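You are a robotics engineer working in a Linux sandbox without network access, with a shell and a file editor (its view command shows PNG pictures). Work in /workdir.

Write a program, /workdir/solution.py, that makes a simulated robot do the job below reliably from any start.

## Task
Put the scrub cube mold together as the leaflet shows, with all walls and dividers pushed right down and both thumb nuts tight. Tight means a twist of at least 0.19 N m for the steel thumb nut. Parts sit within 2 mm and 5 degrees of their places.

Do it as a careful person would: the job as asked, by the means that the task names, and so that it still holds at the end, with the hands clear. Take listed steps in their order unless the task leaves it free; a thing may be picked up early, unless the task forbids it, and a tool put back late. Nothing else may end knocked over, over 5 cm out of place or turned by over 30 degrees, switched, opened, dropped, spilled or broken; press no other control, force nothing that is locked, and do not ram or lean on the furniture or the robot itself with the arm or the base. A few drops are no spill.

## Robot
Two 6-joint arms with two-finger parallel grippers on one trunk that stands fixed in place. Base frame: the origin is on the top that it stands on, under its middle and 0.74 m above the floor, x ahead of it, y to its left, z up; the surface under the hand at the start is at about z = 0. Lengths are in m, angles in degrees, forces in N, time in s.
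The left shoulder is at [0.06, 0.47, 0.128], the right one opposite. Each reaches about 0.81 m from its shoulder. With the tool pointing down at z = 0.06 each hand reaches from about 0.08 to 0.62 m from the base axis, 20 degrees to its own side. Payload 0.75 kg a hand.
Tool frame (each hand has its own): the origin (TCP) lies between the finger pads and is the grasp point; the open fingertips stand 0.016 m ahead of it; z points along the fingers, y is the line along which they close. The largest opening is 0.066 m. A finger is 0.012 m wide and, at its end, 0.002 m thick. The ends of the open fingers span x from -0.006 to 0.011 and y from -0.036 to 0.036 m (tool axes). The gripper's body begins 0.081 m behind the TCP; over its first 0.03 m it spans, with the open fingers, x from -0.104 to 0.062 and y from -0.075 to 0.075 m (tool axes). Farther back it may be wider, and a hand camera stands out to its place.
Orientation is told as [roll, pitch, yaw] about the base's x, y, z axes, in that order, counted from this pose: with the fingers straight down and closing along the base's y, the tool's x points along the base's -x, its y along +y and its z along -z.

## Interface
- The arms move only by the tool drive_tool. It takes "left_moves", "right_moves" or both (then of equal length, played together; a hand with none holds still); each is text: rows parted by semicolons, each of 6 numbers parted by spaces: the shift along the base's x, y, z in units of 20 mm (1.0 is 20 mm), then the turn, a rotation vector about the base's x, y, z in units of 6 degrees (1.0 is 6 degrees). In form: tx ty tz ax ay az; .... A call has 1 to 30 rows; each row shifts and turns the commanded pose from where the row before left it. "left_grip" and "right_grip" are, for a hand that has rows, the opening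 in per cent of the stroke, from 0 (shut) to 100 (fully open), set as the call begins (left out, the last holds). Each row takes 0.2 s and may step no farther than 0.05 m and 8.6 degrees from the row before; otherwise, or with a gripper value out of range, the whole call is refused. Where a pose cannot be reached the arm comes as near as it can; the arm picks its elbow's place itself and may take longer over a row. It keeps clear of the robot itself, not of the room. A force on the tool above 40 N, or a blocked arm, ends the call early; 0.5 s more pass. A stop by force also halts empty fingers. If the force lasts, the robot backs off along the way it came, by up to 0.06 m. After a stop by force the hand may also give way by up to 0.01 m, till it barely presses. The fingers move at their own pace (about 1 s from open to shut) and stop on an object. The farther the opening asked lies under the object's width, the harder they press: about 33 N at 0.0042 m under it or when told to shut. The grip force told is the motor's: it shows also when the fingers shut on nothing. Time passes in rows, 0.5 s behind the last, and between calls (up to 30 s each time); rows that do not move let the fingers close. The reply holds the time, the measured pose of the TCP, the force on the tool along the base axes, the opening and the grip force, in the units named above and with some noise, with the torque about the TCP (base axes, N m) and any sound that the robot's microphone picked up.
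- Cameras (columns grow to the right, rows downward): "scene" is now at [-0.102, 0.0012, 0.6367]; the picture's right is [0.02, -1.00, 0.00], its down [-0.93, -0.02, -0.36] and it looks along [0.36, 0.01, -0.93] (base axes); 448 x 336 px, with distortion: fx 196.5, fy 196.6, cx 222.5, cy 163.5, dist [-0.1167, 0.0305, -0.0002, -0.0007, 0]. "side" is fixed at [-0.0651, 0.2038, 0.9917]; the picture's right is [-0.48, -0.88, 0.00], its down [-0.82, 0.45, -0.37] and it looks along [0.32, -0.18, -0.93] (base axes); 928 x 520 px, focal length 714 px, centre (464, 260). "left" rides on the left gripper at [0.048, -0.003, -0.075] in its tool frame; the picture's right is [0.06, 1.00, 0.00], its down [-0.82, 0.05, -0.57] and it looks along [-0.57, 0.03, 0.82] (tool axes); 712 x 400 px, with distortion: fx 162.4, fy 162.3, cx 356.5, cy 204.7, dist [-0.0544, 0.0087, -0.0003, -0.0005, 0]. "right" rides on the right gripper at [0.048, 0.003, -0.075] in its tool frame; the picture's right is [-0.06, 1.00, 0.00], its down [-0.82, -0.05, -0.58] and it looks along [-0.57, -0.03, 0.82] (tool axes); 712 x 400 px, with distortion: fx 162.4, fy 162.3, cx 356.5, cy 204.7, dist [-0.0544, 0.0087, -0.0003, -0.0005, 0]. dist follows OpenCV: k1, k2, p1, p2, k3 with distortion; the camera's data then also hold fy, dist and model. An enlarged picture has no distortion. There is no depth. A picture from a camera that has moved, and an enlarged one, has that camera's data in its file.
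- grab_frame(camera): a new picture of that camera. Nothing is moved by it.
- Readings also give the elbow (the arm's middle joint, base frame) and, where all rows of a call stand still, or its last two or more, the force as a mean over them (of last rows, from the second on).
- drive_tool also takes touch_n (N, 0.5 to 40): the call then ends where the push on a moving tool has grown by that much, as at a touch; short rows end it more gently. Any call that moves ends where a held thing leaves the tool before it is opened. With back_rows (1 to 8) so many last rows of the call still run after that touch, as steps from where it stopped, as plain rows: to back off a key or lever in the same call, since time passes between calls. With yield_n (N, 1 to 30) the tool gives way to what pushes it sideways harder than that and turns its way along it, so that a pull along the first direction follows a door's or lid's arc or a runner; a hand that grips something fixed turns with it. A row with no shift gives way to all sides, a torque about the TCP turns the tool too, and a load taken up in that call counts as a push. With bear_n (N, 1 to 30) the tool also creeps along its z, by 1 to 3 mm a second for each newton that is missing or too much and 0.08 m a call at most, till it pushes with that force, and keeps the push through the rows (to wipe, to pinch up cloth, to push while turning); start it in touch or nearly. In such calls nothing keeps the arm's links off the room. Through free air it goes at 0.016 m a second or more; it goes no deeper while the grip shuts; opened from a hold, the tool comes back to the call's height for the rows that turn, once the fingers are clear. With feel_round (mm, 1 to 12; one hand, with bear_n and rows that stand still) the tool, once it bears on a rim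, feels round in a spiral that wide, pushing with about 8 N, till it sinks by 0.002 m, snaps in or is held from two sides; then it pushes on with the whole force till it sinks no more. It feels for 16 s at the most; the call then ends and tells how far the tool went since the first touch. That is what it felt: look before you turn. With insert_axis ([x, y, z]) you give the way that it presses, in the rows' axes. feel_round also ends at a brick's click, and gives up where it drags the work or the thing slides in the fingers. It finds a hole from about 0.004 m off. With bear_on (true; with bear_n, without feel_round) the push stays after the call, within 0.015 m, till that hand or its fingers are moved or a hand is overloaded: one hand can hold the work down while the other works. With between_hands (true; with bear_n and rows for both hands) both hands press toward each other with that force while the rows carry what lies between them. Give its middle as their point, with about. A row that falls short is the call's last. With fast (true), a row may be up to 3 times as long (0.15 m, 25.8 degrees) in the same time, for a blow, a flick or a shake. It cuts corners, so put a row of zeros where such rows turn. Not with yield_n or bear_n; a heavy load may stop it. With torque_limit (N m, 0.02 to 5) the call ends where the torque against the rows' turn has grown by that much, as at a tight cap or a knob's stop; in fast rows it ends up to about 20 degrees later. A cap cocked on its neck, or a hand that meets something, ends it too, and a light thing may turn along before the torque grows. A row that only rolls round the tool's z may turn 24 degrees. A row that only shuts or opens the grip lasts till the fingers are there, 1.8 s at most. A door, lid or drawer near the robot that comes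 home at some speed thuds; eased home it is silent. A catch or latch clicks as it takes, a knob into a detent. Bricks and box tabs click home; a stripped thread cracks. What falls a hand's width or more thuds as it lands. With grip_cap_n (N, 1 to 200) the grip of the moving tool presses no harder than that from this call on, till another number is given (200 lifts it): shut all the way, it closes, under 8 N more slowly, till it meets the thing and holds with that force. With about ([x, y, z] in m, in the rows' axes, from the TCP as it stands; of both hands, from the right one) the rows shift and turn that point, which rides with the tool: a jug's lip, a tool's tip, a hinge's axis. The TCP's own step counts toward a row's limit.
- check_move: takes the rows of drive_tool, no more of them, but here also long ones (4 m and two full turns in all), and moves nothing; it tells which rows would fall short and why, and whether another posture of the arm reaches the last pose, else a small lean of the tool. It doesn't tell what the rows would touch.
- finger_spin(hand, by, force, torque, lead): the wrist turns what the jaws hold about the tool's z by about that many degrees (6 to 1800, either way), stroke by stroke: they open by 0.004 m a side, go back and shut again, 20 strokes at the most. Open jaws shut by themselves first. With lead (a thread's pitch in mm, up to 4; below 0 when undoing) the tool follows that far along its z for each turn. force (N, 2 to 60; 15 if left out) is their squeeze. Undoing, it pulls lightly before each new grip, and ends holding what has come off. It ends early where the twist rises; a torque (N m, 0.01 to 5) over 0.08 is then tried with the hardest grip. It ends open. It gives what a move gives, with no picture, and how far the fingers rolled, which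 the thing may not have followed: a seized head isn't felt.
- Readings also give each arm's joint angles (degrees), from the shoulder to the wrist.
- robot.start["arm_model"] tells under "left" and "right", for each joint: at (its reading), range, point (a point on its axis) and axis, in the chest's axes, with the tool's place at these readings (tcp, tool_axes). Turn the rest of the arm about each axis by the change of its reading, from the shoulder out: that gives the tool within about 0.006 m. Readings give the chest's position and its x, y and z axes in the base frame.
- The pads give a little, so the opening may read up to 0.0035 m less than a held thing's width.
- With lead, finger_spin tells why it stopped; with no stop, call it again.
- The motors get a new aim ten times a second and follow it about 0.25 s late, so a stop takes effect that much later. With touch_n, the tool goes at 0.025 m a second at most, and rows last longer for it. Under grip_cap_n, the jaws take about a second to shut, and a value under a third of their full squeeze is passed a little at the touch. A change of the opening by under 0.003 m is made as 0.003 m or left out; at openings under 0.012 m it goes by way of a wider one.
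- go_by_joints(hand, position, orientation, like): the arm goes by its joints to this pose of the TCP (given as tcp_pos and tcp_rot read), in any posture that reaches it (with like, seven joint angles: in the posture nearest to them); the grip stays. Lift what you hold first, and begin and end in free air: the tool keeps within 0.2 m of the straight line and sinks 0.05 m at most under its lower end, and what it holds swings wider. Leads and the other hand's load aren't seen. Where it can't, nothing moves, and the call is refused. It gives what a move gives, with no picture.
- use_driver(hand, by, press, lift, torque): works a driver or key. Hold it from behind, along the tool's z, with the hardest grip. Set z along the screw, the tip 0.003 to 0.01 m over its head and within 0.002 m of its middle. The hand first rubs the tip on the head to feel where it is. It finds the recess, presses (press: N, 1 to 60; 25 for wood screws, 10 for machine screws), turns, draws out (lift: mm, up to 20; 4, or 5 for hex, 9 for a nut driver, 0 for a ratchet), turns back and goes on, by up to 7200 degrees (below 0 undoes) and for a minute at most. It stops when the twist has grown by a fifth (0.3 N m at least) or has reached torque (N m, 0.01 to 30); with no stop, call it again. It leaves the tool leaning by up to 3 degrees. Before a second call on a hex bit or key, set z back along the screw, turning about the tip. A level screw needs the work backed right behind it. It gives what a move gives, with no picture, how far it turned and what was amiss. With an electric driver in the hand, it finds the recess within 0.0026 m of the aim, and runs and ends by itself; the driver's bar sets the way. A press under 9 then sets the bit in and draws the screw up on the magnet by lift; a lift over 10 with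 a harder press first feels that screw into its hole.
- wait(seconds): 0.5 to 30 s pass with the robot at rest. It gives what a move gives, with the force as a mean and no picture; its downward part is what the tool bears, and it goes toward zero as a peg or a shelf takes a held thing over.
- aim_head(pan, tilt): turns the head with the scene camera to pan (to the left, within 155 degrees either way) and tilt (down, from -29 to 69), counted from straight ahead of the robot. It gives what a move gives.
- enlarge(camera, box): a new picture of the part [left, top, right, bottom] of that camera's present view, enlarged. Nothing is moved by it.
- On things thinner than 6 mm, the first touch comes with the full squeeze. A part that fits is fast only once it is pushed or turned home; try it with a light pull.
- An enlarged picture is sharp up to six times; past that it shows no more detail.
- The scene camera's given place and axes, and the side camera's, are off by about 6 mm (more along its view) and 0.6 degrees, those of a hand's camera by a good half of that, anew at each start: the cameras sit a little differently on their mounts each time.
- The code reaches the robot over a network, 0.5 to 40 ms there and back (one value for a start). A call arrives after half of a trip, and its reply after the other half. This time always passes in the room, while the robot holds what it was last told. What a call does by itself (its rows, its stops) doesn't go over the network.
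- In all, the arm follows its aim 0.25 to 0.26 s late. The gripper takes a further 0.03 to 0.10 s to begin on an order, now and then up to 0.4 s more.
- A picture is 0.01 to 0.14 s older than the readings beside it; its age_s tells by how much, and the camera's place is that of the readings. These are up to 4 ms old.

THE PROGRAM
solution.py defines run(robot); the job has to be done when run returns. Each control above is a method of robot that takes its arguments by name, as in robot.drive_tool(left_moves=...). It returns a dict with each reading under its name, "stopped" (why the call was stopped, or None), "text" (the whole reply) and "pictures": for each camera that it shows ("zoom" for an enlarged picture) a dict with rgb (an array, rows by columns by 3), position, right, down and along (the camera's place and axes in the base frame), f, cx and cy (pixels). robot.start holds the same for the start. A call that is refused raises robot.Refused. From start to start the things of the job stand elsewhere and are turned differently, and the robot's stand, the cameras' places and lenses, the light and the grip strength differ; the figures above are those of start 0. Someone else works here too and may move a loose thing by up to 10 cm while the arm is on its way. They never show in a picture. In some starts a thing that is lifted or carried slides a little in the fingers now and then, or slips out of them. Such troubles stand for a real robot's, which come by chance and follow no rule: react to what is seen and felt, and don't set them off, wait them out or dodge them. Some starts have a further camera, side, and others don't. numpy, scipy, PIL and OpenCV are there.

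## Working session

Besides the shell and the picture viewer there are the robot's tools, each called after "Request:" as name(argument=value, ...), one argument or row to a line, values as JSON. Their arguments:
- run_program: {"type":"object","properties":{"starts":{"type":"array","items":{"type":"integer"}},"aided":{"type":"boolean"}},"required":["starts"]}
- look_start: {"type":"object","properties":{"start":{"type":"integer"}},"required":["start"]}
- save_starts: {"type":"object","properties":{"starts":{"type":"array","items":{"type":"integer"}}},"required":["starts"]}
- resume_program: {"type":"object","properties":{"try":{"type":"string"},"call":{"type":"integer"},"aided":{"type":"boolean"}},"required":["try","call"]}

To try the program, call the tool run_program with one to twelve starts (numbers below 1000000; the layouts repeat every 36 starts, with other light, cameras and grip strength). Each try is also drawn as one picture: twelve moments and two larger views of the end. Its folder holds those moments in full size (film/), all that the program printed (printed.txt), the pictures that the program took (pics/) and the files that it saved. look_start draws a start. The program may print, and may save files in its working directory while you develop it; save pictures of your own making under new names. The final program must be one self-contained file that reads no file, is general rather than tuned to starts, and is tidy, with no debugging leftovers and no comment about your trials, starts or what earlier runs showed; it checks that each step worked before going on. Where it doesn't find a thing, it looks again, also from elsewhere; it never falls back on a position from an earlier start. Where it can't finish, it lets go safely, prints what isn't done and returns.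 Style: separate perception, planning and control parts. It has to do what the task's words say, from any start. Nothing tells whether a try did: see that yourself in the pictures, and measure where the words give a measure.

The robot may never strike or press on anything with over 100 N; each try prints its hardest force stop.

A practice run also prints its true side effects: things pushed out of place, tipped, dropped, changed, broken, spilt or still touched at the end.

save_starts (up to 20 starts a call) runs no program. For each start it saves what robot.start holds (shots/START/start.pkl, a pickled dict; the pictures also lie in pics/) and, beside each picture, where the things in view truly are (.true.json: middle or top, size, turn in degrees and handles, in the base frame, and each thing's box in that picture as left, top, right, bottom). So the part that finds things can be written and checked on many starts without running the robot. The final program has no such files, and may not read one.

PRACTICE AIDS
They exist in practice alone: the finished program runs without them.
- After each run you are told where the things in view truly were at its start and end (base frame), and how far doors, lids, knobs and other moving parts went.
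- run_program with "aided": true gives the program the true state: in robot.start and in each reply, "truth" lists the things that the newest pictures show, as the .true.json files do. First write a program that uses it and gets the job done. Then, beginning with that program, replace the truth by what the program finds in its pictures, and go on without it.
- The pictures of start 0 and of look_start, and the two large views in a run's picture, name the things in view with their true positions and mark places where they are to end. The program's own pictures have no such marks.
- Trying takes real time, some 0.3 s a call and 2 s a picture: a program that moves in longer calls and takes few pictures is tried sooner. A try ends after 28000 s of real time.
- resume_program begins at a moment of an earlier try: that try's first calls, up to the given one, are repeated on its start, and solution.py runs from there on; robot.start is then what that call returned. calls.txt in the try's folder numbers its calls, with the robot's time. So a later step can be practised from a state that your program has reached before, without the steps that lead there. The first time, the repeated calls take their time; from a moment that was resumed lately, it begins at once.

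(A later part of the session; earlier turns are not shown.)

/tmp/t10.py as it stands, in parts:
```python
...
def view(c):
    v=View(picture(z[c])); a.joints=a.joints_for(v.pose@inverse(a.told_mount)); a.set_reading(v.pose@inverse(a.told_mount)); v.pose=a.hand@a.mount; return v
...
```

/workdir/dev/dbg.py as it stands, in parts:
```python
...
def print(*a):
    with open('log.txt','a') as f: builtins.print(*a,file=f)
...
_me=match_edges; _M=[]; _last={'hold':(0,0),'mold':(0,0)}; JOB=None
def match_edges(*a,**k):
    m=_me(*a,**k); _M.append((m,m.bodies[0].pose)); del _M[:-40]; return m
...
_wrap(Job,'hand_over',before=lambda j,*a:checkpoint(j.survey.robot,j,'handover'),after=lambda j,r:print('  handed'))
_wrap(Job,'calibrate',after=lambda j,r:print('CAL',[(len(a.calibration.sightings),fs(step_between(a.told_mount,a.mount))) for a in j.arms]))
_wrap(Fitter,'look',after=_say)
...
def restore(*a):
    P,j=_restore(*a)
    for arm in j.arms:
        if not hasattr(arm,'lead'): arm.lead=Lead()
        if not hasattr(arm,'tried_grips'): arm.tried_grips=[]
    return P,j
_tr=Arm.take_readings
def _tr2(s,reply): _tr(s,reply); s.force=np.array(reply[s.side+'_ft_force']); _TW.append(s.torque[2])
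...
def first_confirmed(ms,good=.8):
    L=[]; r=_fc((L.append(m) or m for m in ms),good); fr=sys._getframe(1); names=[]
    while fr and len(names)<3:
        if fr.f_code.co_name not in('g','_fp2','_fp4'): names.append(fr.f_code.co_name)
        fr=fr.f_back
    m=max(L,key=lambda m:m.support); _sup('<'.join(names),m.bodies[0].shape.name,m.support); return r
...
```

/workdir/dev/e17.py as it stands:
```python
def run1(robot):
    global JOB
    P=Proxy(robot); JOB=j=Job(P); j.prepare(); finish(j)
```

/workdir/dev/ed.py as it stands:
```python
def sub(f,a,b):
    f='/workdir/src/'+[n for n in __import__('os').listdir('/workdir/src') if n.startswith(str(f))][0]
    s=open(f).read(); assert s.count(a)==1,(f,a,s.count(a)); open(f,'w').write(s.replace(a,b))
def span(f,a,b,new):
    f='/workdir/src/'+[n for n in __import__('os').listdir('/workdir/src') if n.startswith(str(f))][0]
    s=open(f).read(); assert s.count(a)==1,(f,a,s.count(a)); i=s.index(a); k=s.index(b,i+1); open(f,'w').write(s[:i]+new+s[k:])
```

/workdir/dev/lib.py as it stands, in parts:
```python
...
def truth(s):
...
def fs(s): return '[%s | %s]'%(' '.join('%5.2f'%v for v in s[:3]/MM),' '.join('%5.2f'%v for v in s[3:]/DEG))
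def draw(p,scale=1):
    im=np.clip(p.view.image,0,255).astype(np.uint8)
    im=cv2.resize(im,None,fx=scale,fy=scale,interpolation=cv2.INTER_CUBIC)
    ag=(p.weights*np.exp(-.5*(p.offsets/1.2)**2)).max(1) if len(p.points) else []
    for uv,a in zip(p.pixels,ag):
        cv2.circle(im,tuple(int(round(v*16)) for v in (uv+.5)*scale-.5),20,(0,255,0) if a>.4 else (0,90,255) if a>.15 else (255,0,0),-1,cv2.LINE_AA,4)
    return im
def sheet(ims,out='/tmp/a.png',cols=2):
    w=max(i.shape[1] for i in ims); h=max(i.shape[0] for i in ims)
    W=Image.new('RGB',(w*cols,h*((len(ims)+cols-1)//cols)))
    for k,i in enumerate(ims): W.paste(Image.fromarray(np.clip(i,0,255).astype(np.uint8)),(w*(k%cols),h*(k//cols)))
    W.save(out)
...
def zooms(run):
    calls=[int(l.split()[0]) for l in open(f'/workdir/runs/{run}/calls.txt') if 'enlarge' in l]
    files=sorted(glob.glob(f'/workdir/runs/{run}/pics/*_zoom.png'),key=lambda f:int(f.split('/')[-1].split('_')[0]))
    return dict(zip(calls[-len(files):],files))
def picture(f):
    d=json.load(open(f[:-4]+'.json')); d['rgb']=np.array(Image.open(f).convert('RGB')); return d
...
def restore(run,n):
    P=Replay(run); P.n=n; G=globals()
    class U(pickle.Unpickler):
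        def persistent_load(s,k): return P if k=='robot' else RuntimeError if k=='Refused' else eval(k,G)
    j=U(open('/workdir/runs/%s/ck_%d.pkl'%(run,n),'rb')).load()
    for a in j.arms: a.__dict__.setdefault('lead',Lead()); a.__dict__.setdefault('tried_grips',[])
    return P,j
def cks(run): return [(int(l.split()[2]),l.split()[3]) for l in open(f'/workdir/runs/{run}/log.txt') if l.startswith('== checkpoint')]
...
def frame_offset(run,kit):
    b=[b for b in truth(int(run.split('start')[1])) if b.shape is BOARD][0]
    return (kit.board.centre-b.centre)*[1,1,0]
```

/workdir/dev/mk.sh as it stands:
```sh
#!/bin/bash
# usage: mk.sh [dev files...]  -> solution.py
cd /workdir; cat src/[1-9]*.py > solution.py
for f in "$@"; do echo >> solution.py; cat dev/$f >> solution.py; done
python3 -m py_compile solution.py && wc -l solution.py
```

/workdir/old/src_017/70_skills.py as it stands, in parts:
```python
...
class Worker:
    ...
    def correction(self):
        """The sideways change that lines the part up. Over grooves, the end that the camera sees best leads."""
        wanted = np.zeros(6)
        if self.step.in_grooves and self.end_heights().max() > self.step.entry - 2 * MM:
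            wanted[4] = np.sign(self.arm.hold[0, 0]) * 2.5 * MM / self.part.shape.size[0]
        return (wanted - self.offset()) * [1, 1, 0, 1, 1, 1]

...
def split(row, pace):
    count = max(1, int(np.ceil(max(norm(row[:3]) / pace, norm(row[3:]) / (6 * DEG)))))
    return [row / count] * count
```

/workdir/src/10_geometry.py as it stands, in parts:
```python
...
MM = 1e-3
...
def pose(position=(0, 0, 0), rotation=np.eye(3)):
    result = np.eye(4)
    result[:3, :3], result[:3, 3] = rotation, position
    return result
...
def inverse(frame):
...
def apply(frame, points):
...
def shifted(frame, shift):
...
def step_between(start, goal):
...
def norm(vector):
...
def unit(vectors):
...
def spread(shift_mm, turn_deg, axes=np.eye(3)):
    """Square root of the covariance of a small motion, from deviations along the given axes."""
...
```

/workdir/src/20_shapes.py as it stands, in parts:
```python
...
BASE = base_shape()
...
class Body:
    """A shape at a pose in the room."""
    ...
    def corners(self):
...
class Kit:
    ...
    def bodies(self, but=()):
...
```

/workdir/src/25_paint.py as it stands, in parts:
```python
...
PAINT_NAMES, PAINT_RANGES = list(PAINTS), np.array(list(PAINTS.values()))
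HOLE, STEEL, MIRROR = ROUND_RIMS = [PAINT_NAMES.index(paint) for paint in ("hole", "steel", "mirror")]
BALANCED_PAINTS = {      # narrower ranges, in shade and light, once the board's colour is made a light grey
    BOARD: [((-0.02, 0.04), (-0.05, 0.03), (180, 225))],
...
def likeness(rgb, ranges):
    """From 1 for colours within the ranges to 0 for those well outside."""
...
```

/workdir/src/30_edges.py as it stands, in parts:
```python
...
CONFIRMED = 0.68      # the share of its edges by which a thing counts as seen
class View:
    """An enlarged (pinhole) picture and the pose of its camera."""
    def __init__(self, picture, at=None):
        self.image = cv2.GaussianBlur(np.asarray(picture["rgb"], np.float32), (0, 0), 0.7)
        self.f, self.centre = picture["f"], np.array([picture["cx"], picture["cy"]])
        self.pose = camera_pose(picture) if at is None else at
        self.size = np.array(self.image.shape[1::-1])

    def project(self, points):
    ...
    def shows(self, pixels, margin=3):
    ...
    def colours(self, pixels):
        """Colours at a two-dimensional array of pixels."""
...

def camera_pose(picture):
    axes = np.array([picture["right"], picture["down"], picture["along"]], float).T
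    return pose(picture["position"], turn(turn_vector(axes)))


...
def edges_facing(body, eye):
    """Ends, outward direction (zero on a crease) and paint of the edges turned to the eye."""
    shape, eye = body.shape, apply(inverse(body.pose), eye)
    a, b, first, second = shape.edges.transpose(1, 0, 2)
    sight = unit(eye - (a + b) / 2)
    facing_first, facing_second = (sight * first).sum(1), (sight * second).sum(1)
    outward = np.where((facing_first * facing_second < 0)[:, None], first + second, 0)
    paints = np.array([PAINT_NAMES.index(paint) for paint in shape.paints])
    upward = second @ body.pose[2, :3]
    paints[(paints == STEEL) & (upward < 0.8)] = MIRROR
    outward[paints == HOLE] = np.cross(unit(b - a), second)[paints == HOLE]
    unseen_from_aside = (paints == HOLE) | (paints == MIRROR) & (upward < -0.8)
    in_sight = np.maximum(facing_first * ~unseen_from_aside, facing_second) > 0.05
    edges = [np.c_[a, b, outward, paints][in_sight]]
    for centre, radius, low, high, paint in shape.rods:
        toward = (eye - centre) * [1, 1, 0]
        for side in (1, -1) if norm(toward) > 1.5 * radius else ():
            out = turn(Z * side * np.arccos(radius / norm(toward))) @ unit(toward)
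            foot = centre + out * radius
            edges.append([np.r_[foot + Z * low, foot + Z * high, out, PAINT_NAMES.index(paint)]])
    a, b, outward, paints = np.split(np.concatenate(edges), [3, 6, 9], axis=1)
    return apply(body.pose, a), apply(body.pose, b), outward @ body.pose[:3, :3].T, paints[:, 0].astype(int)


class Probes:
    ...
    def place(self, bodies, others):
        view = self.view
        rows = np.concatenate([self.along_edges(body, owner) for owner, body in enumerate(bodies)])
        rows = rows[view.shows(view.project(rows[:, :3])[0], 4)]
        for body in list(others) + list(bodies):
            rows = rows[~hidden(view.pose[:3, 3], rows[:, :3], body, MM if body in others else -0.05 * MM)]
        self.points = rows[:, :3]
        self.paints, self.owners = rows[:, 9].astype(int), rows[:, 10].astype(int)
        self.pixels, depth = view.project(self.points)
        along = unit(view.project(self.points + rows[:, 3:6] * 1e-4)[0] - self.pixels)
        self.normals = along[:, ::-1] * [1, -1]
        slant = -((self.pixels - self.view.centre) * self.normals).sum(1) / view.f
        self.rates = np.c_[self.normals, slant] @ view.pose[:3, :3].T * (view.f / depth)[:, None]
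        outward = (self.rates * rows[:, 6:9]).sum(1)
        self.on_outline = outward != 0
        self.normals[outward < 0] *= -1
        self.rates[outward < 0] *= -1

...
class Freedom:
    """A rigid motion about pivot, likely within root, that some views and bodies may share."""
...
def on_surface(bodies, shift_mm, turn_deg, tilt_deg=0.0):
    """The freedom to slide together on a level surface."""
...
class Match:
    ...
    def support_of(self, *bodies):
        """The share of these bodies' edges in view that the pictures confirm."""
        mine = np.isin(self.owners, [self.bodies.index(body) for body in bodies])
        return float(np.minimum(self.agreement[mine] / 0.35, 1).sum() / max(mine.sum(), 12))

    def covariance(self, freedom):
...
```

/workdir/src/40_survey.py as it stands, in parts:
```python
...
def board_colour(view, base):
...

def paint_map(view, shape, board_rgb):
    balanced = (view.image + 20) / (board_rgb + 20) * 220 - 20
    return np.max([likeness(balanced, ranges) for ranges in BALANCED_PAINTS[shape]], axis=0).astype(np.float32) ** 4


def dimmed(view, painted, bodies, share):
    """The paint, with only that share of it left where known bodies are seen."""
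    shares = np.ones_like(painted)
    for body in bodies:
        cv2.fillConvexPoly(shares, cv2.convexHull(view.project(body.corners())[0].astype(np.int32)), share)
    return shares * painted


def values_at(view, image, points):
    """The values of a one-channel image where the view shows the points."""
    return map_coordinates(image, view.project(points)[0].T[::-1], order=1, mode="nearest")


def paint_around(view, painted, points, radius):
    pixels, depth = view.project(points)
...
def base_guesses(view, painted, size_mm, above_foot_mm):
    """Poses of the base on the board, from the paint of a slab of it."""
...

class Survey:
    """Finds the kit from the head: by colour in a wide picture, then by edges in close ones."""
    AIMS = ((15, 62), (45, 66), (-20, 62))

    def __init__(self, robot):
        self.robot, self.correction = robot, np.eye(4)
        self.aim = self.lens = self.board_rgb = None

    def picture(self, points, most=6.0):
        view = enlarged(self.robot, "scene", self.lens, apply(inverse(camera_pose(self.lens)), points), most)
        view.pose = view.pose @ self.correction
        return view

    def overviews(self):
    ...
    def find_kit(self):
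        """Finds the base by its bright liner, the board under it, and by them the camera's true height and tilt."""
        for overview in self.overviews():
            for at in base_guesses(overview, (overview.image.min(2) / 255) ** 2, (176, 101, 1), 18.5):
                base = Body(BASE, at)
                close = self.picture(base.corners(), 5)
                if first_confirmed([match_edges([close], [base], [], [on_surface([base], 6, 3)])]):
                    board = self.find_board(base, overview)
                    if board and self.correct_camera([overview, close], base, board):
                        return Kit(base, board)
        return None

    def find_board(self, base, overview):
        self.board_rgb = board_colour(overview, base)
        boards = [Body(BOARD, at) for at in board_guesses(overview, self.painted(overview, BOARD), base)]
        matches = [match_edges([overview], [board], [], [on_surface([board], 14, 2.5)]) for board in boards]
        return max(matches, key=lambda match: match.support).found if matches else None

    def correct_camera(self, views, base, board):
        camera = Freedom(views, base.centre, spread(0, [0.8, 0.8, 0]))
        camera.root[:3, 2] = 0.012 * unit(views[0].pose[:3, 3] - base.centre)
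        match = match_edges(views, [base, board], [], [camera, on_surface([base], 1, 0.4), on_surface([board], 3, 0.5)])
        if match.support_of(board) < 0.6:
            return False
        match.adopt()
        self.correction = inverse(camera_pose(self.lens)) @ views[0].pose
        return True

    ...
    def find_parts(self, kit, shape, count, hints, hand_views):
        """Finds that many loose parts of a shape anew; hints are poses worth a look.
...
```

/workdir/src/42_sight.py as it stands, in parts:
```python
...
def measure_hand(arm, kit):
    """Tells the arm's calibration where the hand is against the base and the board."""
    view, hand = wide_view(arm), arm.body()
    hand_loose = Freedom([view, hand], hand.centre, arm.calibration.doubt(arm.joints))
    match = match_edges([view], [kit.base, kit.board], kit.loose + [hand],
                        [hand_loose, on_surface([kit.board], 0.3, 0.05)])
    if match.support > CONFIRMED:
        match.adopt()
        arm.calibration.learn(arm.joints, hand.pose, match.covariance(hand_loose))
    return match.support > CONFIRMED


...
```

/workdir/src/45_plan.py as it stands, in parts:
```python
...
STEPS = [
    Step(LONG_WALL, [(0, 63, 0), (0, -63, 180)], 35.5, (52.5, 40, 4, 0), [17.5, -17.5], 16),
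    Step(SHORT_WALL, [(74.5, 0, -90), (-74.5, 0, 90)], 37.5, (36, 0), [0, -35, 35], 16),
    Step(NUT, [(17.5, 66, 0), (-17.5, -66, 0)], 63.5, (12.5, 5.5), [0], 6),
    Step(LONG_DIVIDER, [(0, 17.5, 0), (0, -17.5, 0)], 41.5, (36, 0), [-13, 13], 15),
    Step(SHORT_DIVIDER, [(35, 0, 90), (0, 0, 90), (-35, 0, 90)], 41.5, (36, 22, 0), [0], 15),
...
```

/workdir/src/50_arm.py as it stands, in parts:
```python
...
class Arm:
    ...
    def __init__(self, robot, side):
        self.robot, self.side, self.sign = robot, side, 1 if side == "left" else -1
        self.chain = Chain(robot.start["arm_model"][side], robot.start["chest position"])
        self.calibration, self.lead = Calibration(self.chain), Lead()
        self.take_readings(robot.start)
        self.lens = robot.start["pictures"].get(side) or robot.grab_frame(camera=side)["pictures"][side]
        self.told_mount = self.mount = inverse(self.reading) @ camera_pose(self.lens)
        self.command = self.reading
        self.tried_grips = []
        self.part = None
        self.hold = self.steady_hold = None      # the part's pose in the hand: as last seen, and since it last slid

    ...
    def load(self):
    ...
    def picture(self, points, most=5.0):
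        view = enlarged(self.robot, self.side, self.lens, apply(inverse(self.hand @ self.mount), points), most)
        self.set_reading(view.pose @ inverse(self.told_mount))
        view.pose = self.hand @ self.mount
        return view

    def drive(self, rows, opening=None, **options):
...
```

View /tmp/a.png

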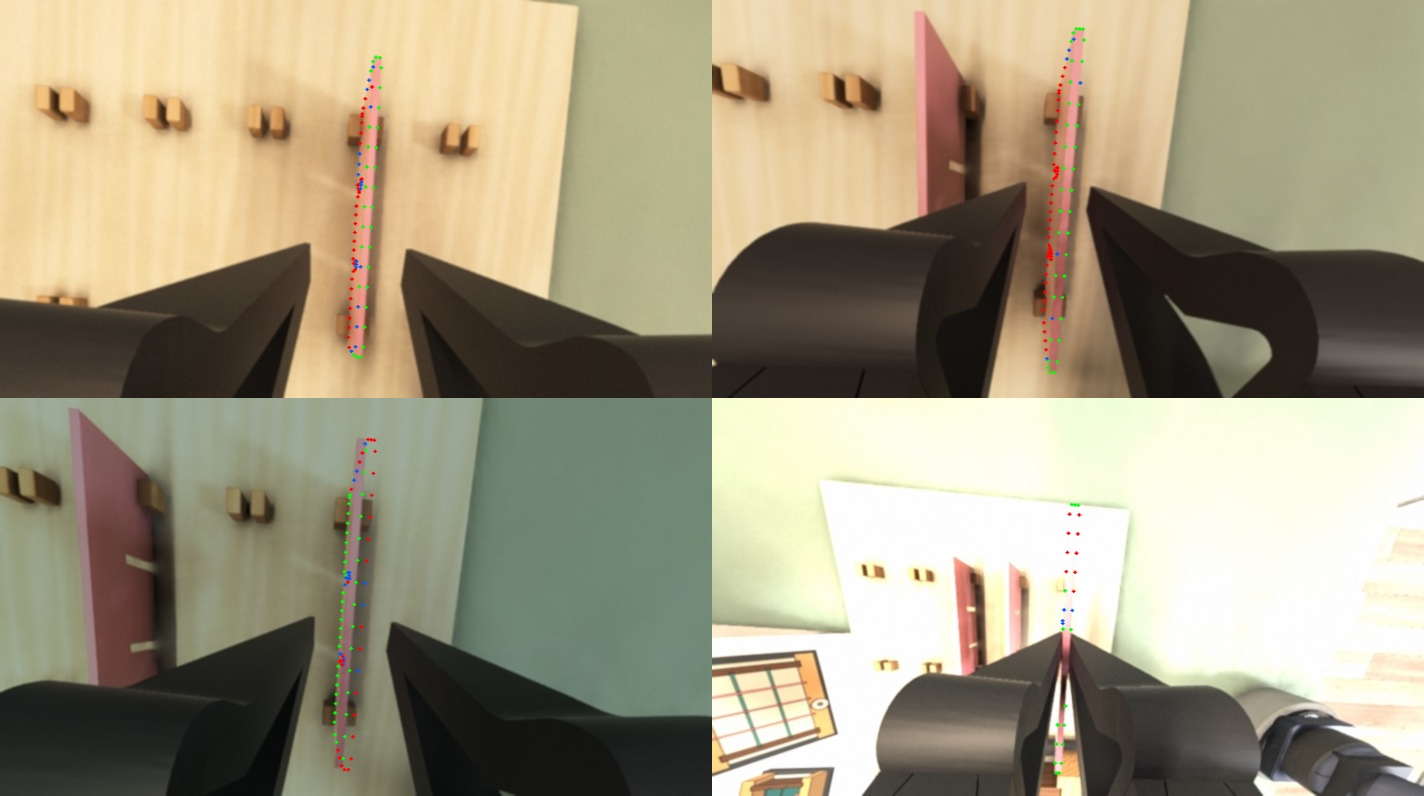

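```bash
cd /workdir; python3 - <<'E'
exec(open('dev/ed.py').read())
sub(30,'''facing_second) > 0.05
''','''facing_second) > (0.15 if shape.thin else 0.05)
''')
sub(30,'''    """Ends, outward direction (zero on a crease) and paint of the edges turned to the eye."""''','''    """Ends, outward direction (zero on a crease) and paint of the edges turned to the eye.
    Seen at a glancing angle, a divider's face only mirrors what is behind it."""''')
sub(30,'''        self.f, self.centre = picture["f"]''','''        self.whiteness = cv2.erode(self.image.min(2), np.ones((3, 3)))
        self.f, self.centre = picture["f"]''')
sub(40,'''def values_at(view, image, points):
    """The values of a one-channel image where the view shows the points."""
    return map_coordinates(image, view.project(points)[0].T[::-1], order=1, mode="nearest")


''','')
sub(30,'''def camera_pose(picture):''','''def values_at(view, image, points):
    """The values of a one-channel image where the view shows the points."""
    return map_coordinates(image, view.project(points)[0].T[::-1], order=1, mode="nearest")


def camera_pose(picture):''')
sub(30,'''        rows = rows[view.shows(view.project(rows[:, :3])[0], 4)]
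''','''        washed_out = np.isin(rows[:, 9], LIGHT_PAINTS) & (values_at(view, view.whiteness, rows[:, :3]) > 232)
        rows = rows[view.shows(view.project(rows[:, :3])[0], 4) & ~washed_out]
''')
sub(25,'''BALANCED_PAINTS = {''','''LIGHT_PAINTS = np.flatnonzero(PAINT_RANGES[:, 2, 1] > 230)
BALANCED_PAINTS = {''')
E
cat > /tmp/t.py <<'E'
exec(open('/workdir/dev/lib.py').read())
z=zooms('048_start17'); ov=View(picture(z[7])); cl=View(picture(z[8])); ims=[]
for at in base_guesses(ov,(ov.image.min(2)/255)**2,(176,101,1),18.5)[:1]:
    b=Body(BASE,at); m=match_edges([cl],[b],[],[on_surface([b],6,3)]); print(m.support,at[:3,3],m.found.centre); ims.append(draw(m.probes[0],2))
    for dz in (-12,-8,-4,4,8,12):
        b=Body(BASE,shifted(at,unit(cl.pose[:3,3]-at[:3,3])*dz*MM*1.5)); m=match_edges([cl],[b],[],[on_surface([b],6,3)]); print(dz*1.5,m.support)
P,j=restore('048_start17',cks('048_start17')[0][0]); print(fs(step_between(np.eye(4),j.survey.correction)))
sheet(ims,cols=1)
E
python3 /tmp/t.py
```

```text
0.7120885767150152 [0.31 0.13 0.01] [0.3  0.13 0.01]
-18.0 0.9996661976290798
-12.0 0.9977444765688529
-6.0 0.9834599382784138
6.0 0.8154442816763009
12.0 0.7390873818504505
18.0 0.7224055093044214
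[-0.50  9.48 -12.19 |  0.63  0.05 -0.03]
```

```bash
cd /workdir; python3 - <<'E'
exec(open('dev/ed.py').read())
sub(40,'''                close = self.picture(base.corners(), 5)
                if first_confirmed([match_edges([close], [base], [], [on_surface([base], 6, 3)])]):
                    board = self.find_board(base, overview)
                    if board and self.correct_camera([overview, close], base, board):
''','''                views = [overview, self.picture(base.corners(), 5)]
                if first_confirmed([match_edges(views, [base], [], [on_surface([base], 6, 3), on_mount(views, base)])]):
                    board = self.find_board(base, overview)
                    if board and self.correct_camera(views, base, board):
''')
sub(40,'''        camera = Freedom(views, base.centre, spread(0, [0.8, 0.8, 0]))
        camera.root[:3, 2] = 0.012 * unit(views[0].pose[:3, 3] - base.centre)
        match = match_edges(views, [base, board], [], [camera, on_surface([base], 1, 0.4), on_surface([board], 3, 0.5)])
''','''        freedoms = [on_mount(views, base, 0.8), on_surface([base], 1, 0.4), on_surface([board], 3, 0.5)]
        match = match_edges(views, [base, board], [], freedoms)
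''')
sub(40,'''class Survey:''','''def on_mount(views, base, tilt_deg=0.0):
    """The freedom of the head's camera to be nearer to the base or farther than told, and tilted about it."""
    freedom = Freedom(views, base.centre, spread(0, [tilt_deg, tilt_deg, 0]))
    freedom.root[:3, 2] = 0.012 * unit(views[0].pose[:3, 3] - base.centre)
    return freedom


class Survey:''')
E
awk 'length>120' src/*.py
cat > dev/t_kit.py <<'E'
exec(open('/workdir/dev/lib.py').read())
seen=set(); _me=match_edges; M=[]; out=[]
def match_edges(*a,**k): M.append(_me(*a,**k)); return M[-1]
for run in sorted(glob.glob('/workdir/runs/0[2345]*'))[::-1]:
    run=run.split('/')[-1]; s=int(run.split('start')[1])
    if s in seen: continue
    z=zooms(run)
    if 7 not in z or 8 not in z: continue
    seen.add(s); sv=Survey(None); p7=picture(z[7]); sv.lens=p7
    sv.overviews=lambda:iter([View(p7)]); sv.picture=lambda *a:View(picture(z[8])); M.clear(); kit=sv.find_kit()
    out.append((s,M[0].support,M[-1].support_of(kit.board) if kit else 0,norm(sv.correction[:3,3])/MM,norm(apply(inverse(kit.board.pose),kit.base.centre)[:2]-[0,-.03])/MM if kit else 99))
out=np.array(out); print(len(out))
for i,sg in((1,1),(2,1),(3,-1),(4,-1)): print(' '.join('%d:%.2f'%(r[0],r[i]) for r in out[np.argsort(sg*out[:,i])[:8]]))
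E
time python3 dev/t_kit.py
```

```text
70
131:0.98 69:0.98 38:0.98 272:0.98 215:0.98 53:0.98 254:0.98 60:0.98
13:0.00 12:0.61 9:0.61 1:0.64 2:0.65 118:0.78 3:0.79 108:0.80
48:19.40 43:15.49 66:15.05 112:14.88 17:14.76 202:13.69 272:13.33 1:13.06
13:99.00 9:35.12 2:33.74 1:33.21 12:33.13 116:1.82 237:1.79 70:1.75
real	1m13.554s
user	1m12.634s
sys	0m0.551s
```

```bash
cd /workdir; ls -d runs/0[2345]*_start{13,12,9,1,2} | tr '\n' ' '; cat > /tmp/t.py <<'E'
exec(open('/workdir/dev/lib.py').read())
_me=match_edges; M=[]; ims=[]
def match_edges(*a,**k): M.append(_me(*a,**k)); return M[-1]
for s in (13,12,9,1,2,118):
    run=[r.split('/')[-1] for r in sorted(glob.glob('/workdir/runs/0[2345]*_start%d'%s)) if 7 in zooms(r.split('/')[-1]) and 8 in zooms(r.split('/')[-1])][-1]
    z=zooms(run); sv=Survey(None); p7=picture(z[7]); sv.lens=p7
    sv.overviews=lambda:iter([View(p7)]); sv.picture=lambda *a:View(picture(z[8])); M.clear(); kit=sv.find_kit()
    print(run,min(z),[round(m.support,2) for m in M][:22]); ims.append(draw(M[-1].probes[0]))
sheet(ims,cols=3)
E
python3 /tmp/t.py
```

```text
runs/020_start1 runs/022_start1 runs/022_start12 runs/022_start13 runs/022_start2 runs/022_start9 022_start13 5 [0.99, 0.82, 0.47, 0.82, 0.86, 0.45, 0.82, 0.82, 0.42, 0.83, 0.41, 0.36, 0.3, 0.39, 0.26, 0.32, 0.37, 0.28, 0.35, 0.88, 0.3, 0.36]
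022_start12 5 [0.99, 0.81, 0.5, 0.81, 0.85, 0.5, 0.85, 0.81, 0.46, 0.81, 0.85, 0.47, 0.84, 0.71, 0.42, 0.71, 0.81, 0.45, 0.82, 0.88]
022_start9 5 [1.0, 0.73, 0.42, 0.73, 0.74, 0.38, 0.74, 0.67, 0.34, 0.7, 0.73, 0.73, 0.73, 0.73, 0.73, 0.73, 0.67, 0.67, 0.67, 0.88]
022_start1 5 [1.0, 0.88, 0.34, 0.88, 0.91, 0.38, 0.91, 0.86, 0.32, 0.86, 0.79, 0.79, 0.8, 0.83, 0.83, 0.83, 0.75, 0.79, 0.76, 0.89]
022_start2 5 [1.0, 0.73, 0.41, 0.73, 0.78, 0.44, 0.78, 0.69, 0.38, 0.7, 0.73, 0.73, 0.73, 0.74, 0.75, 0.73, 0.7, 0.7, 0.7, 0.9]
043_start118 7 [0.99, 0.73, 0.46, 0.73, 0.73, 0.47, 0.73, 0.72, 0.47, 0.73, 0.42, 0.39, 0.35, 0.39, 0.38, 0.33, 0.34, 0.35, 0.27, 0.94]
```

View /tmp/a.png

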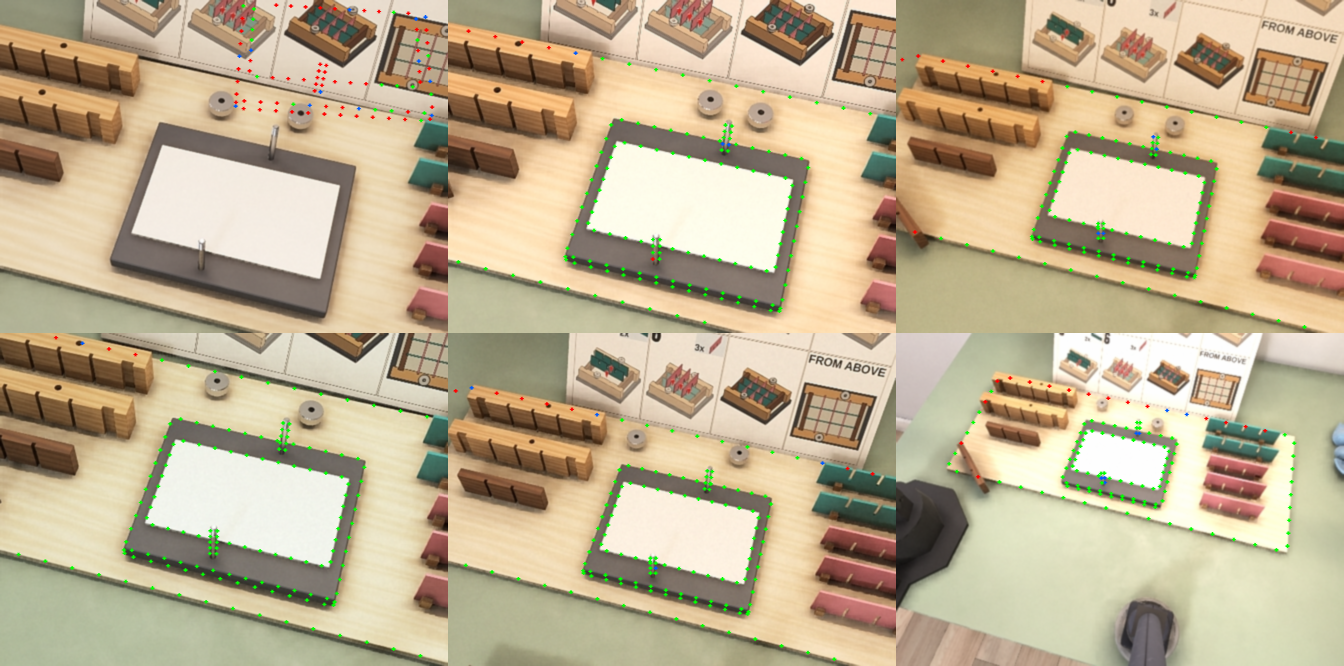

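```bash
cd /workdir; cat > dev/t_stress.py <<'E'
exec(open('/workdir/dev/lib.py').read())
CASES={'plain':(1,1,1),'x1.15':(1.15,)*3,'x1.3':(1.3,)*3,'x1.45':(1.45,)*3,'x0.7':(.7,)*3,'warm':(1.1,1,.9),'cool':(.86,1,1.1),'green':(.88,1,.88),'magenta':(1.05,.92,1.05)}
for run in sys.argv[1].split(','):
    run=run.replace('_','_start'); s=int(run.split('start')[1]); z=zooms(run); c=7; P=[]
    while c in z: P.append(picture(z[c])); c+=1
    for name in sys.argv[2].split(',') if len(sys.argv)>2 else CASES:
        Q=[dict(p,rgb=np.clip(p['rgb']*np.array(CASES[name]),0,255)) for p in P]; V=[View(p) for p in Q]
        sv=Survey(None); sv.lens=Q[0]
        def fix(v): v=copy.copy(v); v.pose=v.pose@sv.correction; return v
        sv.overviews=lambda:iter([fix(V[0])])
        sv.picture=lambda pts,most=6:max([v for v in map(fix,V) if v.shows(v.project(pts)[0],0).all()]+[fix(V[0])],key=lambda v:v.f)
        kit=sv.find_kit(); o=[]
        if kit:
            EX=[]; ex=sv.examine; sv.examine=lambda *a:(EX.append(ex(*a)),EX[-1])[1]; off=frame_offset(run,kit); o.append('board %.0f'%(norm(apply(inverse(kit.board.pose),kit.base.centre)[:2]-[0,-.03])/MM))
            for st in STEPS:
                EX.clear(); sv.find_parts(kit,st.shape,len(st.places),[],{}); T=[t for t in truth(s) if t.shape is st.shape]
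                M=[m for m in EX if m.found in kit.loose]
                o.append(' '.join('%.2f'%m.support+('' if min(norm(m.found.centre-off-t.centre) for t in T)<.01 else 'WRONG') for m in M)+' MISS'*(len(T)-len(M)))
        print(s,name,' | '.join(o) or 'NO KIT',flush=True)
E
(python3 dev/t_stress.py 043_118 > /tmp/s1.txt 2>&1 &); time python3 dev/t_stress.py 048_237 > /tmp/s2.txt 2>&1; sleep 10; cat /tmp/s1.txt /tmp/s2.txt
```

```text
118 plain board 1 | 0.93 0.93 | 0.97 1.00 | 0.98 0.97 | 0.91 0.92 | 0.95 0.95 0.90
118 x1.15 board 1 | 0.89 0.86WRONG | 0.74WRONG 0.97 | 0.95 0.90 | 0.91 0.92 | 0.95 0.95 0.90
118 x1.3 board 1 | 0.91 MISS | 0.74WRONG MISS | 0.80 MISS | 0.92 MISS | 0.95 MISS MISS
118 x1.45 board 50 | 0.72WRONG 0.73WRONG |  MISS MISS |  MISS MISS | 0.92 0.91WRONG | 0.93 MISS MISS
118 x0.7 board 1 | 0.92 0.93 | 0.97 0.99 | 0.98 0.96 | 0.91 0.90 | 0.95 0.95 0.90
118 warm board 1 | 0.93 0.88 | 0.97 MISS | 0.97 0.95 | 0.89 0.89 | 0.93 0.89 0.79
118 cool board 288 | 0.91WRONG 0.89WRONG | 0.96WRONG 0.99WRONG |  MISS MISS |  MISS MISS |  MISS MISS MISS
118 green board 1 | 0.92 0.93 | 0.97 1.00 | 0.97 0.96 | 0.91 0.90 | 0.90 0.86 0.73
118 magenta board 1 | 0.93 0.88 | 0.97 1.00 | 0.97 0.98 | 0.89 0.92 | 0.98 0.96 0.91
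237 plain board 2 | 0.90 0.93 | 0.98 0.97 | 0.96 0.95 | 0.85 0.86 | 0.88 0.86 0.73
237 x1.15 board 2 | 0.90 0.93 | 0.98 0.97 | 0.96 0.96 | 0.85 0.86 | 0.88 0.83 MISS
237 x1.3 board 2 | 0.91 0.94 | 0.98 0.98 | 0.95 0.92 | 0.86 0.86 | 0.88 0.81 0.95WRONG
237 x1.45 board 2 | 0.94 0.76WRONG | 0.98 MISS | 0.93 0.92 | 0.86 0.87 | 0.86 0.81 MISS
237 x0.7 board 2 | 0.89 0.92 | 0.97 0.97 | 0.96 0.95 | 0.84 0.85 | 0.89 0.87 0.79
237 warm board 2 | 0.90 0.93 | 0.97 0.97 | 0.82 0.85 | 0.72 MISS |  MISS MISS MISS
237 cool board 2 | 0.90 0.94 | 0.96 0.97 | 0.96 0.95 | 0.86 0.88 | 0.90 0.91 0.85
237 green board 2 | 0.89 0.93 | 0.98 0.97 | 0.73 0.81 |  MISS MISS |  MISS MISS MISS
237 magenta board 2 | 0.90 0.92 | 0.97 0.97 | 0.88 0.87 | 0.83 0.83 | 0.89 0.90 0.87
real	1m17.028s
user	1m15.030s
sys	0m0.373s
```

```bash
cd /workdir; python3 dev/t_cast.py >/dev/null; cat > /tmp/t.py <<'E'
exec(open('/workdir/dev/lib.py').read())
R=pickle.load(open('/tmp/cast.pkl','rb'))
for c in ('scene','left','right'):
    L=sorted((round(float(v[2])),k[0]) for k,v in R.items() if k[1]==c and v[2]==v[2]); print(c,L[:3],L[len(L)//2],L[-8:])
seen=set(); out=[]
for run in sorted(glob.glob('/workdir/runs/0[345]*'))[::-1]:
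    run=run.split('/')[-1]; s=int(run.split('start')[1]); z=zooms(run)
    if s in seen or min(z)!=7: continue
    seen.add(s); sv=Survey(None); p7=picture(z[7]); sv.lens=p7; cl=View(picture(z[8]))
    sv.overviews=lambda:iter([View(p7)]); sv.picture=lambda *a:cl; kit=sv.find_kit()
    pts=apply(kit.base.pose,[(x,y,.015) for x in np.linspace(-.09,.09,13) for y in (-.066,.066)])
    sl=np.median(cl.colours(cl.project(pts)[0][None])[0],0); out.append(np.r_[s,sl,sv.board_rgb])
out=np.array(out); out=out[np.argsort(out[:,2])]; print(len(out))
for r in np.r_[out[:3],out[10::8],out[-5:]]: print(r.round(),r[1:4]/r[2],r[4:]/r[1:4])
print(np.median(out[:,1:4]/out[:,2:3],0),np.std(np.log(out[:,1:4]/out[:,2:3]),0)*100,np.median(out[:,1:],0))
q=np.log(out[:,4:]/out[:,1:4]); print(np.std(q,0)*100,np.std(q-q[:,1:2],0)*100,np.std(np.log(out[:,4:]/out[:,5:6]),0)*100)
E
python3 /tmp/t.py
```

```text
scene [(168, 268), (170, 218), (175, 262)] (194, 272) [(214, 214), (214, 254), (218, 259), (221, 258), (222, 239), (222, 275), (231, 263), (233, 219)]
left [(156, 215), (168, 254), (170, 25)] (202, 265) [(234, 246), (237, 224), (237, 231), (239, 8), (241, 200), (246, 201), (254, 207), (254, 243)]
right [(137, 228), (141, 272), (145, 12)] (198, 244) [(226, 250), (230, 215), (232, 34), (234, 9), (235, 13), (235, 211), (235, 236), (238, 239)]
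57
[ 36.  88.  77.  69. 187. 165. 129.] [1.14 1.   0.9 ] [2.13 2.14 1.87]
[ 57.  91.  81.  73. 199. 177. 134.] [1.12 1.   0.89] [2.17 2.18 1.84]
[204.  87.  83.  79. 199. 182. 146.] [1.05 1.   0.94] [2.28 2.19 1.86]
[ 26.  98.  90.  87. 222. 198. 158.] [1.08 1.   0.96] [2.28 2.19 1.82]
[ 68.  99.  93.  87. 222. 203. 162.] [1.06 1.   0.93] [2.24 2.17 1.87]
[215. 104.  96.  86. 216. 198. 154.] [1.08 1.   0.89] [2.07 2.06 1.79]
[117. 112. 100.  85. 235. 211. 159.] [1.12 1.   0.85] [2.11 2.12 1.87]
[ 61. 110. 101.  91. 229. 211. 166.] [1.08 1.   0.9 ] [2.09 2.08 1.83]
[ 55. 118. 110. 102. 251. 231. 187.] [1.07 1.   0.93] [2.13 2.11 1.84]
[254. 106. 110. 107. 231. 236. 200.] [0.96 1.   0.97] [2.17 2.14 1.86]
[116. 121. 112. 102. 254. 240. 187.] [1.08 1.   0.91] [2.11 2.14 1.84]
[ 46. 127. 113. 105. 254. 240. 192.] [1.12 1.   0.92] [1.99 2.12 1.84]
[118. 131. 119. 114. 255. 251. 207.] [1.1  1.   0.95] [1.94 2.1  1.82]
[219. 141. 124. 113. 254. 253. 202.] [1.13 1.   0.91] [1.8  2.03 1.79]
[1.09 1.   0.92] [3.86 0.   3.17] [106.45  97.71  89.25 228.41 207.31 165.18]
[4.61 2.11 1.75] [3.29 0.   1.7 ] [3.4  0.   3.29]
```

```bash
cd /workdir; python3 - <<'E'
exec(open('dev/ed.py').read())
sub(25,'''LIGHT_PAINTS =''','''SLATE_TINT = np.array([1.09, 1, 0.92])      # the base's top, to a camera without a cast of its own
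LIGHT_PAINTS =''')
sub(30,'''def camera_pose(picture):''','''def colour_cast(view, base):
    """How much too strong the view's red, green and blue are, judged by the top of the bare base."""
    points = apply(base.pose, [(x * MM, y * MM, 0.015) for x in range(-90, 91, 15) for y in (-66, 66)])
    colours = view.colours(view.project(points)[0][None])[0] + 1
    return np.median(colours / colours[:, 1:2], axis=0) / SLATE_TINT


def camera_pose(picture):''')
sub(40,'''        self.robot, self.correction = robot, np.eye(4)
''','''        self.robot, self.correction, self.cast = robot, np.eye(4), np.ones(3)
''')
sub(40,'''        view.pose = view.pose @ self.correction
''','''        view.pose = view.pose @ self.correction
        view.image /= self.cast
''')
sub(40,'''                    board = self.find_board(base, overview)
''','''                    self.take_out_cast(views, base)
                    board = self.find_board(base, overview)
''')
sub(40,'''    def find_board(self, base, overview):''','''    def take_out_cast(self, views, base):
        cast = colour_cast(views[-1], base)
        self.cast *= cast
        for view in views:
            view.image /= cast

    def find_board(self, base, overview):''')
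sub(50,'''        view.pose = self.hand @ self.mount
''','''        view.pose = self.hand @ self.mount
        view.image /= self.cast
''')
sub(50,'''        self.command = self.reading
        self.tried_grips = []
''','''        self.cast = np.ones(3)
        self.command = self.reading
        self.tried_grips = []
''')
sub(42,'''    """Tells the arm's calibration where the hand is against the base and the board."""''','''    """Tells the arm where its hand is against the base and the board, and what cast its camera has."""''')
sub(42,'''match.covariance(hand_loose))
    return match.support > CONFIRMED
''','''match.covariance(hand_loose))
        arm.cast *= colour_cast(view, kit.base) ** (1 / len(arm.calibration.sightings))
''')
s=open('dev/t_stress.py').read()
s=s.replace("v.pose=v.pose@sv.correction; return v","v.pose=v.pose@sv.correction; v.image=(v.image/sv.cast).astype(np.float32); return v")
open('dev/t_stress.py','w').write(s)
s=open('dev/dbg.py').read()
s=s.replace("(len(a.calibration.sightings),","(len(a.calibration.sightings),a.cast,").replace("        if not hasattr(arm,'lead')","        arm.__dict__.setdefault('cast',np.ones(3)); j.survey.__dict__.setdefault('cast',np.ones(3))\n        if not hasattr(arm,'lead')")
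open('dev/dbg.py','w').write(s)
s=open('dev/lib.py').read()
s=s.replace("    return P,j\n","    for a in j.arms+[j.survey]: a.__dict__.setdefault('cast',np.ones(3))\n    return P,j\n")
open('dev/lib.py','w').write(s)
E
grep -n "View(" src/*.py
(python3 dev/t_stress.py 043_118 > /tmp/s1.txt 2>&1 &); time python3 dev/t_stress.py 048_237 > /tmp/s2.txt 2>&1; sleep 10; cat /tmp/s1.txt /tmp/s2.txt
```

```text
src/30_edges.py:59:    return View(robot.enlarge(camera=camera, box=box)["pictures"]["zoom"])
118 plain board 1 | 0.93 0.93 | 0.97 1.00 | 0.98 0.97 | 0.91 0.92 | 0.95 0.95 0.89
118 x1.15 board 1 | 0.88 0.86WRONG | 0.74WRONG 0.97 | 0.95 0.92 | 0.91 0.92 | 0.94 0.95 0.88
118 x1.3 board 1 | 0.91 MISS | 0.74WRONG MISS | 0.79 MISS | 0.91 MISS | 0.94 MISS MISS
118 x1.45 board 50 | 0.79WRONG 0.74WRONG |  MISS MISS |  MISS MISS | 0.92 0.91WRONG | 0.92 MISS MISS
118 x0.7 board 1 | 0.92 0.93 | 0.97 0.99 | 0.97 0.96 | 0.91 0.90 | 0.95 0.95 0.90
118 warm board 1 | 0.93 0.93 | 0.97 MISS | 0.97 0.95 | 0.92 0.91 | 0.95 0.95 0.89
118 cool board 288 | 0.90WRONG 0.89WRONG | 0.96WRONG 0.98WRONG |  MISS MISS |  MISS MISS |  MISS MISS MISS
118 green board 1 | 0.93 0.93 | 0.97 1.00 | 0.98 0.97 | 0.91 0.92 | 0.95 0.95 0.89
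118 magenta board 1 | 0.92 0.93 | 0.97 1.00 | 0.96 0.98 | 0.92 0.91 | 0.95 0.95 0.89
237 plain board 2 | 0.90 0.93 | 0.98 0.97 | 0.96 0.95 | 0.87 0.88 | 0.91 0.90 0.82
237 x1.15 board 2 | 0.90 0.94 | 0.98 0.97 | 0.96 0.96 | 0.87 0.88 | 0.91 0.90 0.78
237 x1.3 board 2 | 0.91 0.94 | 0.98 0.97 | 0.95 0.95 | 0.87 0.88 | 0.91 0.88 0.87WRONG
237 x1.45 board 2 | 0.94 0.74WRONG | 0.99 MISS | 0.93 0.92 | 0.88 0.89 | 0.86 0.88 0.77
237 x0.7 board 2 | 0.89 0.92 | 0.97 0.97 | 0.96 0.95 | 0.86 0.87 | 0.90 0.89 0.83
237 warm board 2 | 0.90 0.93 | 0.98 0.97 | 0.96 0.95 | 0.86 0.88 | 0.91 0.90 0.81
237 cool board 2 | 0.90 0.93 | 0.98 0.97 | 0.96 0.95 | 0.87 0.88 | 0.91 0.90 0.82
237 green board 2 | 0.90 0.93 | 0.98 0.97 | 0.96 0.95 | 0.87 0.88 | 0.91 0.90 0.81
237 magenta board 2 | 0.90 0.93 | 0.98 0.97 | 0.96 0.95 | 0.87 0.88 | 0.90 0.91 0.83
real	1m23.525s
user	1m22.270s
sys	0m0.358s
```

```bash
cd /workdir; cp -r src old/c14; python3 - <<'E'
exec(open('dev/ed.py').read())
span(30,'''def colour_cast(view, base):''','''def camera_pose''','''def base_colour(view, base):
    """The colour of the bare base's top, which is too dark to be washed out."""
    points = apply(base.pose, [(x * MM, y * MM, 0.015) for x in range(-90, 91, 15) for y in (-66, 66)])
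    return np.median(view.colours(view.project(points)[0][None])[0], axis=0)


def colour_cast(view, base):
    """How much too strong the view's red, green and blue are."""
    colour = base_colour(view, base)
    return colour / colour[1] / SLATE_TINT


''')
sub(25,'''LIGHT_PAINTS =''','''MAPLE_OVER_SLATE = np.array([2.15, 2.13, 1.84])
LIGHT_PAINTS =''')
sub(40,'''        self.board_rgb = board_colour(overview, base)
''','')
sub(40,'''            view.image /= cast

''','''            view.image /= cast
        self.board_rgb = base_colour(views[-1], base) * MAPLE_OVER_SLATE

''')
sub(40,'self.take_out_cast(views','self.learn_colours(views')
sub(40,'def take_out_cast(','def learn_colours(')
E
(python3 dev/t_stress.py 043_118,048_219 plain,x1.15,x1.3,warm > /tmp/s1.txt 2>&1 &); time python3 dev/t_stress.py 048_237,048_204 plain,x1.15,x1.3,x1.45 > /tmp/s2.txt 2>&1; sleep 10; cat /tmp/s1.txt /tmp/s2.txt
```

```text
118 plain board 1 | 0.93 0.93 | 0.97 1.00 | 0.98 0.97 | 0.91 0.92 | 0.95 0.95 0.89
118 x1.15 board 1 | 0.93 MISS | 0.97 1.00 | 0.92 0.95 | 0.91 0.92 | 0.95 0.95 0.88
118 x1.3 board 1 |  MISS MISS | 0.98 1.00 | 0.79 MISS | 0.92 0.93 | 0.94 0.95 0.88
118 warm board 1 | 0.93 0.92 | 0.97 1.00 | 0.97 0.95 | 0.91 0.91 | 0.95 0.95 0.89
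219 plain board 1 | 0.94 0.92 | 0.97 0.99 | 0.99 0.94 | 0.93 0.90 | 0.88 0.93 0.81
219 x1.15 board 1 | 0.94 0.92 | 0.97 0.99 | 0.96 0.96 | 0.93 0.91 | 0.87 0.90 0.79
219 x1.3 board 1 | 0.93 0.90 | 0.97 0.99 | 0.87 0.93 | 0.93 0.88 | 0.85 0.78 0.89
219 warm board 1 | 0.94 0.92 | 0.97 0.99 | 0.96 0.96 | 0.93 0.91 | 0.93 0.88 0.81
237 plain board 2 | 0.90 0.93 | 0.98 0.97 | 0.96 0.95 | 0.87 0.88 | 0.91 0.88 0.82
237 x1.15 board 2 | 0.90 0.94 | 0.98 0.97 | 0.96 0.96 | 0.87 0.88 | 0.91 0.90 0.80
237 x1.3 board 2 | 0.91 0.95 | 0.98 0.97 | 0.95 0.95 | 0.88 0.88 | 0.88 0.91 0.79
237 x1.45 board 2 | 0.90 0.94 | 0.99 0.98 | 0.92 0.92 | 0.88 0.89 | 0.87 0.78 0.85
204 plain board 1 | 0.91 0.92 | 0.98 0.98 | 0.99 0.95 | 0.89 0.88 | 0.92 0.95 0.91
204 x1.15 board 1 | 0.92 0.92 | 0.98 0.98 | 0.99 0.96 | 0.90 0.88 | 0.92 0.95 0.90
204 x1.3 board 1 | 0.92 0.92 | 0.98 0.98 | 0.99 0.96 | 0.90 0.88 | 0.92 0.92 0.88
204 x1.45 board 1 | 0.92 0.93 | 0.98 0.98 | 0.97 0.97 | 0.91 0.88 | 0.92 0.91 0.89
real	0m56.634s
user	0m55.729s
sys	0m0.255s
```

```bash
cd /workdir; cp src/40_survey.py /tmp/40.bak; python3 - <<'E'
exec(open('dev/ed.py').read())
span(40,'''def paint_map(view, shape, board_rgb):''','''def dimmed(''','''def paint_map(view, shape, board_rgb):
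    """How like the shape's paint each pixel is. Where red is at the end of its scale, there may be more of it."""
    redder = view.image * (1 + (view.image > 0.98 * view.image.max((0, 1))) * np.float32([0.2, 0, 0]))
    return np.max([likeness((image + 20) / (board_rgb + 20) * 220 - 20, ranges) for image in (view.image, redder)
                   for ranges in BALANCED_PAINTS[shape]], axis=0).astype(np.float32) ** 4


''')
E
(python3 dev/t_stress.py 043_118 plain,x1.07,x1.15,x1.3 > /tmp/s1.txt 2>&1 &); sed -i "s/'x1.15':/'x1.07':(1.07,)*3,'x1.15':/" dev/t_stress.py; python3 dev/t_stress.py 043_118,043_116 plain,x1.07,x1.15,x1.3
```

```text
118 plain board 1 | 0.93 0.93 | 0.97 1.00 | 0.98 0.97 | 0.91 0.92 | 0.95 0.95 0.89
118 x1.07 board 1 | 0.93 0.93 | 0.97 1.00 | 0.98 0.96 | 0.91 0.92 | 0.94 0.95 0.89
118 x1.15 board 1 | 0.93 0.92 | 0.97 1.00 | 0.92 0.95 | 0.91 0.92 | 0.94 0.95 0.88
118 x1.3 board 1 | 0.93 0.92 | 0.98 1.00 | 0.79 MISS | 0.92 0.93 | 0.94WRONG 0.91WRONG 0.96WRONG
116 plain board 2 | 0.93 0.92 | 0.96 0.98 | 0.97 0.97 | 0.89 0.90 | 0.89 0.95 0.81
116 x1.07 board 2 | 0.93 0.92 | 0.96 0.98 | 0.98 0.96 | 0.91 0.91 | 0.95 0.88 0.82
116 x1.15 board 2 | 0.93 0.91 | 0.96 0.98 | 0.97 0.95 | 0.91 0.91 | 0.95 0.89 0.81
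116 x1.3 board 2 | 0.92 0.93 | 0.97 0.98 | 0.79 0.90WRONG | 0.90 0.91 | 0.95WRONG 0.94 0.97WRONG
```

```bash
cd /workdir; python3 - <<'E'
exec(open('dev/ed.py').read())
sub(30,'''        washed_out = np.isin(rows[:, 9], LIGHT_PAINTS) & (values_at(view, view.whiteness, rows[:, :3]) > 232)
        rows = rows[view.shows(view.project(rows[:, :3])[0], 4) & ~washed_out]
''','''        rows = rows[view.shows(view.project(rows[:, :3])[0], 4)]
''')
sub(30,'''        self.pixels, depth = view.project(self.points)
''','''        self.washed_out = np.isin(self.paints, LIGHT_PAINTS) & (values_at(view, view.whiteness, self.points) > 232)
        self.pixels, depth = view.project(self.points)
''')
sub(30,'''        """The share of these bodies' edges in view that the pictures confirm."""
        mine = np.isin(self.owners, [self.bodies.index(body) for body in bodies])
        return float(np.minimum(self.agreement[mine] / 0.35, 1).sum() / max(mine.sum(), 12))
''','''        """The share of these bodies' edges in view that the pictures confirm. Glare speaks little against an edge."""
        mine = np.isin(self.owners, [self.bodies.index(body) for body in bodies])
        least = 0.6 * np.concatenate([p.washed_out for p in self.probes])
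        return float(np.clip(self.agreement / 0.35, least, 1)[mine].sum() / max(mine.sum(), 12))
''')
E
awk 'length>120' src/*.py; (python3 dev/t_stress.py 043_118 plain,x1.15,x1.3 > /tmp/s1.txt 2>&1 &); python3 dev/t_stress.py 043_116 plain,x1.15,x1.3; sleep 3; cat /tmp/s1.txt; dev/mk.sh dbg.py e17.py
```

```text
116 plain board 2 | 0.93 0.92 | 0.96 0.98 | 0.97 0.97 | 0.89 0.90 | 0.89 0.95 0.83
116 x1.15 board 2 | 0.93 0.92 | 0.96 0.98 | 0.97 0.95 | 0.92 0.91 | 0.95 0.89 0.81
116 x1.3 board 2 | 0.92 0.93 | 0.97 0.98 | 0.79 0.78WRONG | 0.91 0.91 | 0.85 0.93 0.79WRONG
118 plain board 1 | 0.93 0.93 | 0.97 1.00 | 0.98 0.97 | 0.91 0.92 | 0.95 0.95 0.89
118 x1.15 board 1 | 0.93 0.92 | 0.97 1.00 | 0.92 0.95 | 0.91 0.92 | 0.94 0.95 0.88
118 x1.3 board 1 | 0.93 0.92 | 0.98 1.00 | 0.76 MISS | 0.92 0.92 | 0.79WRONG 0.82WRONG 0.77WRONG
2294 solution.py
```

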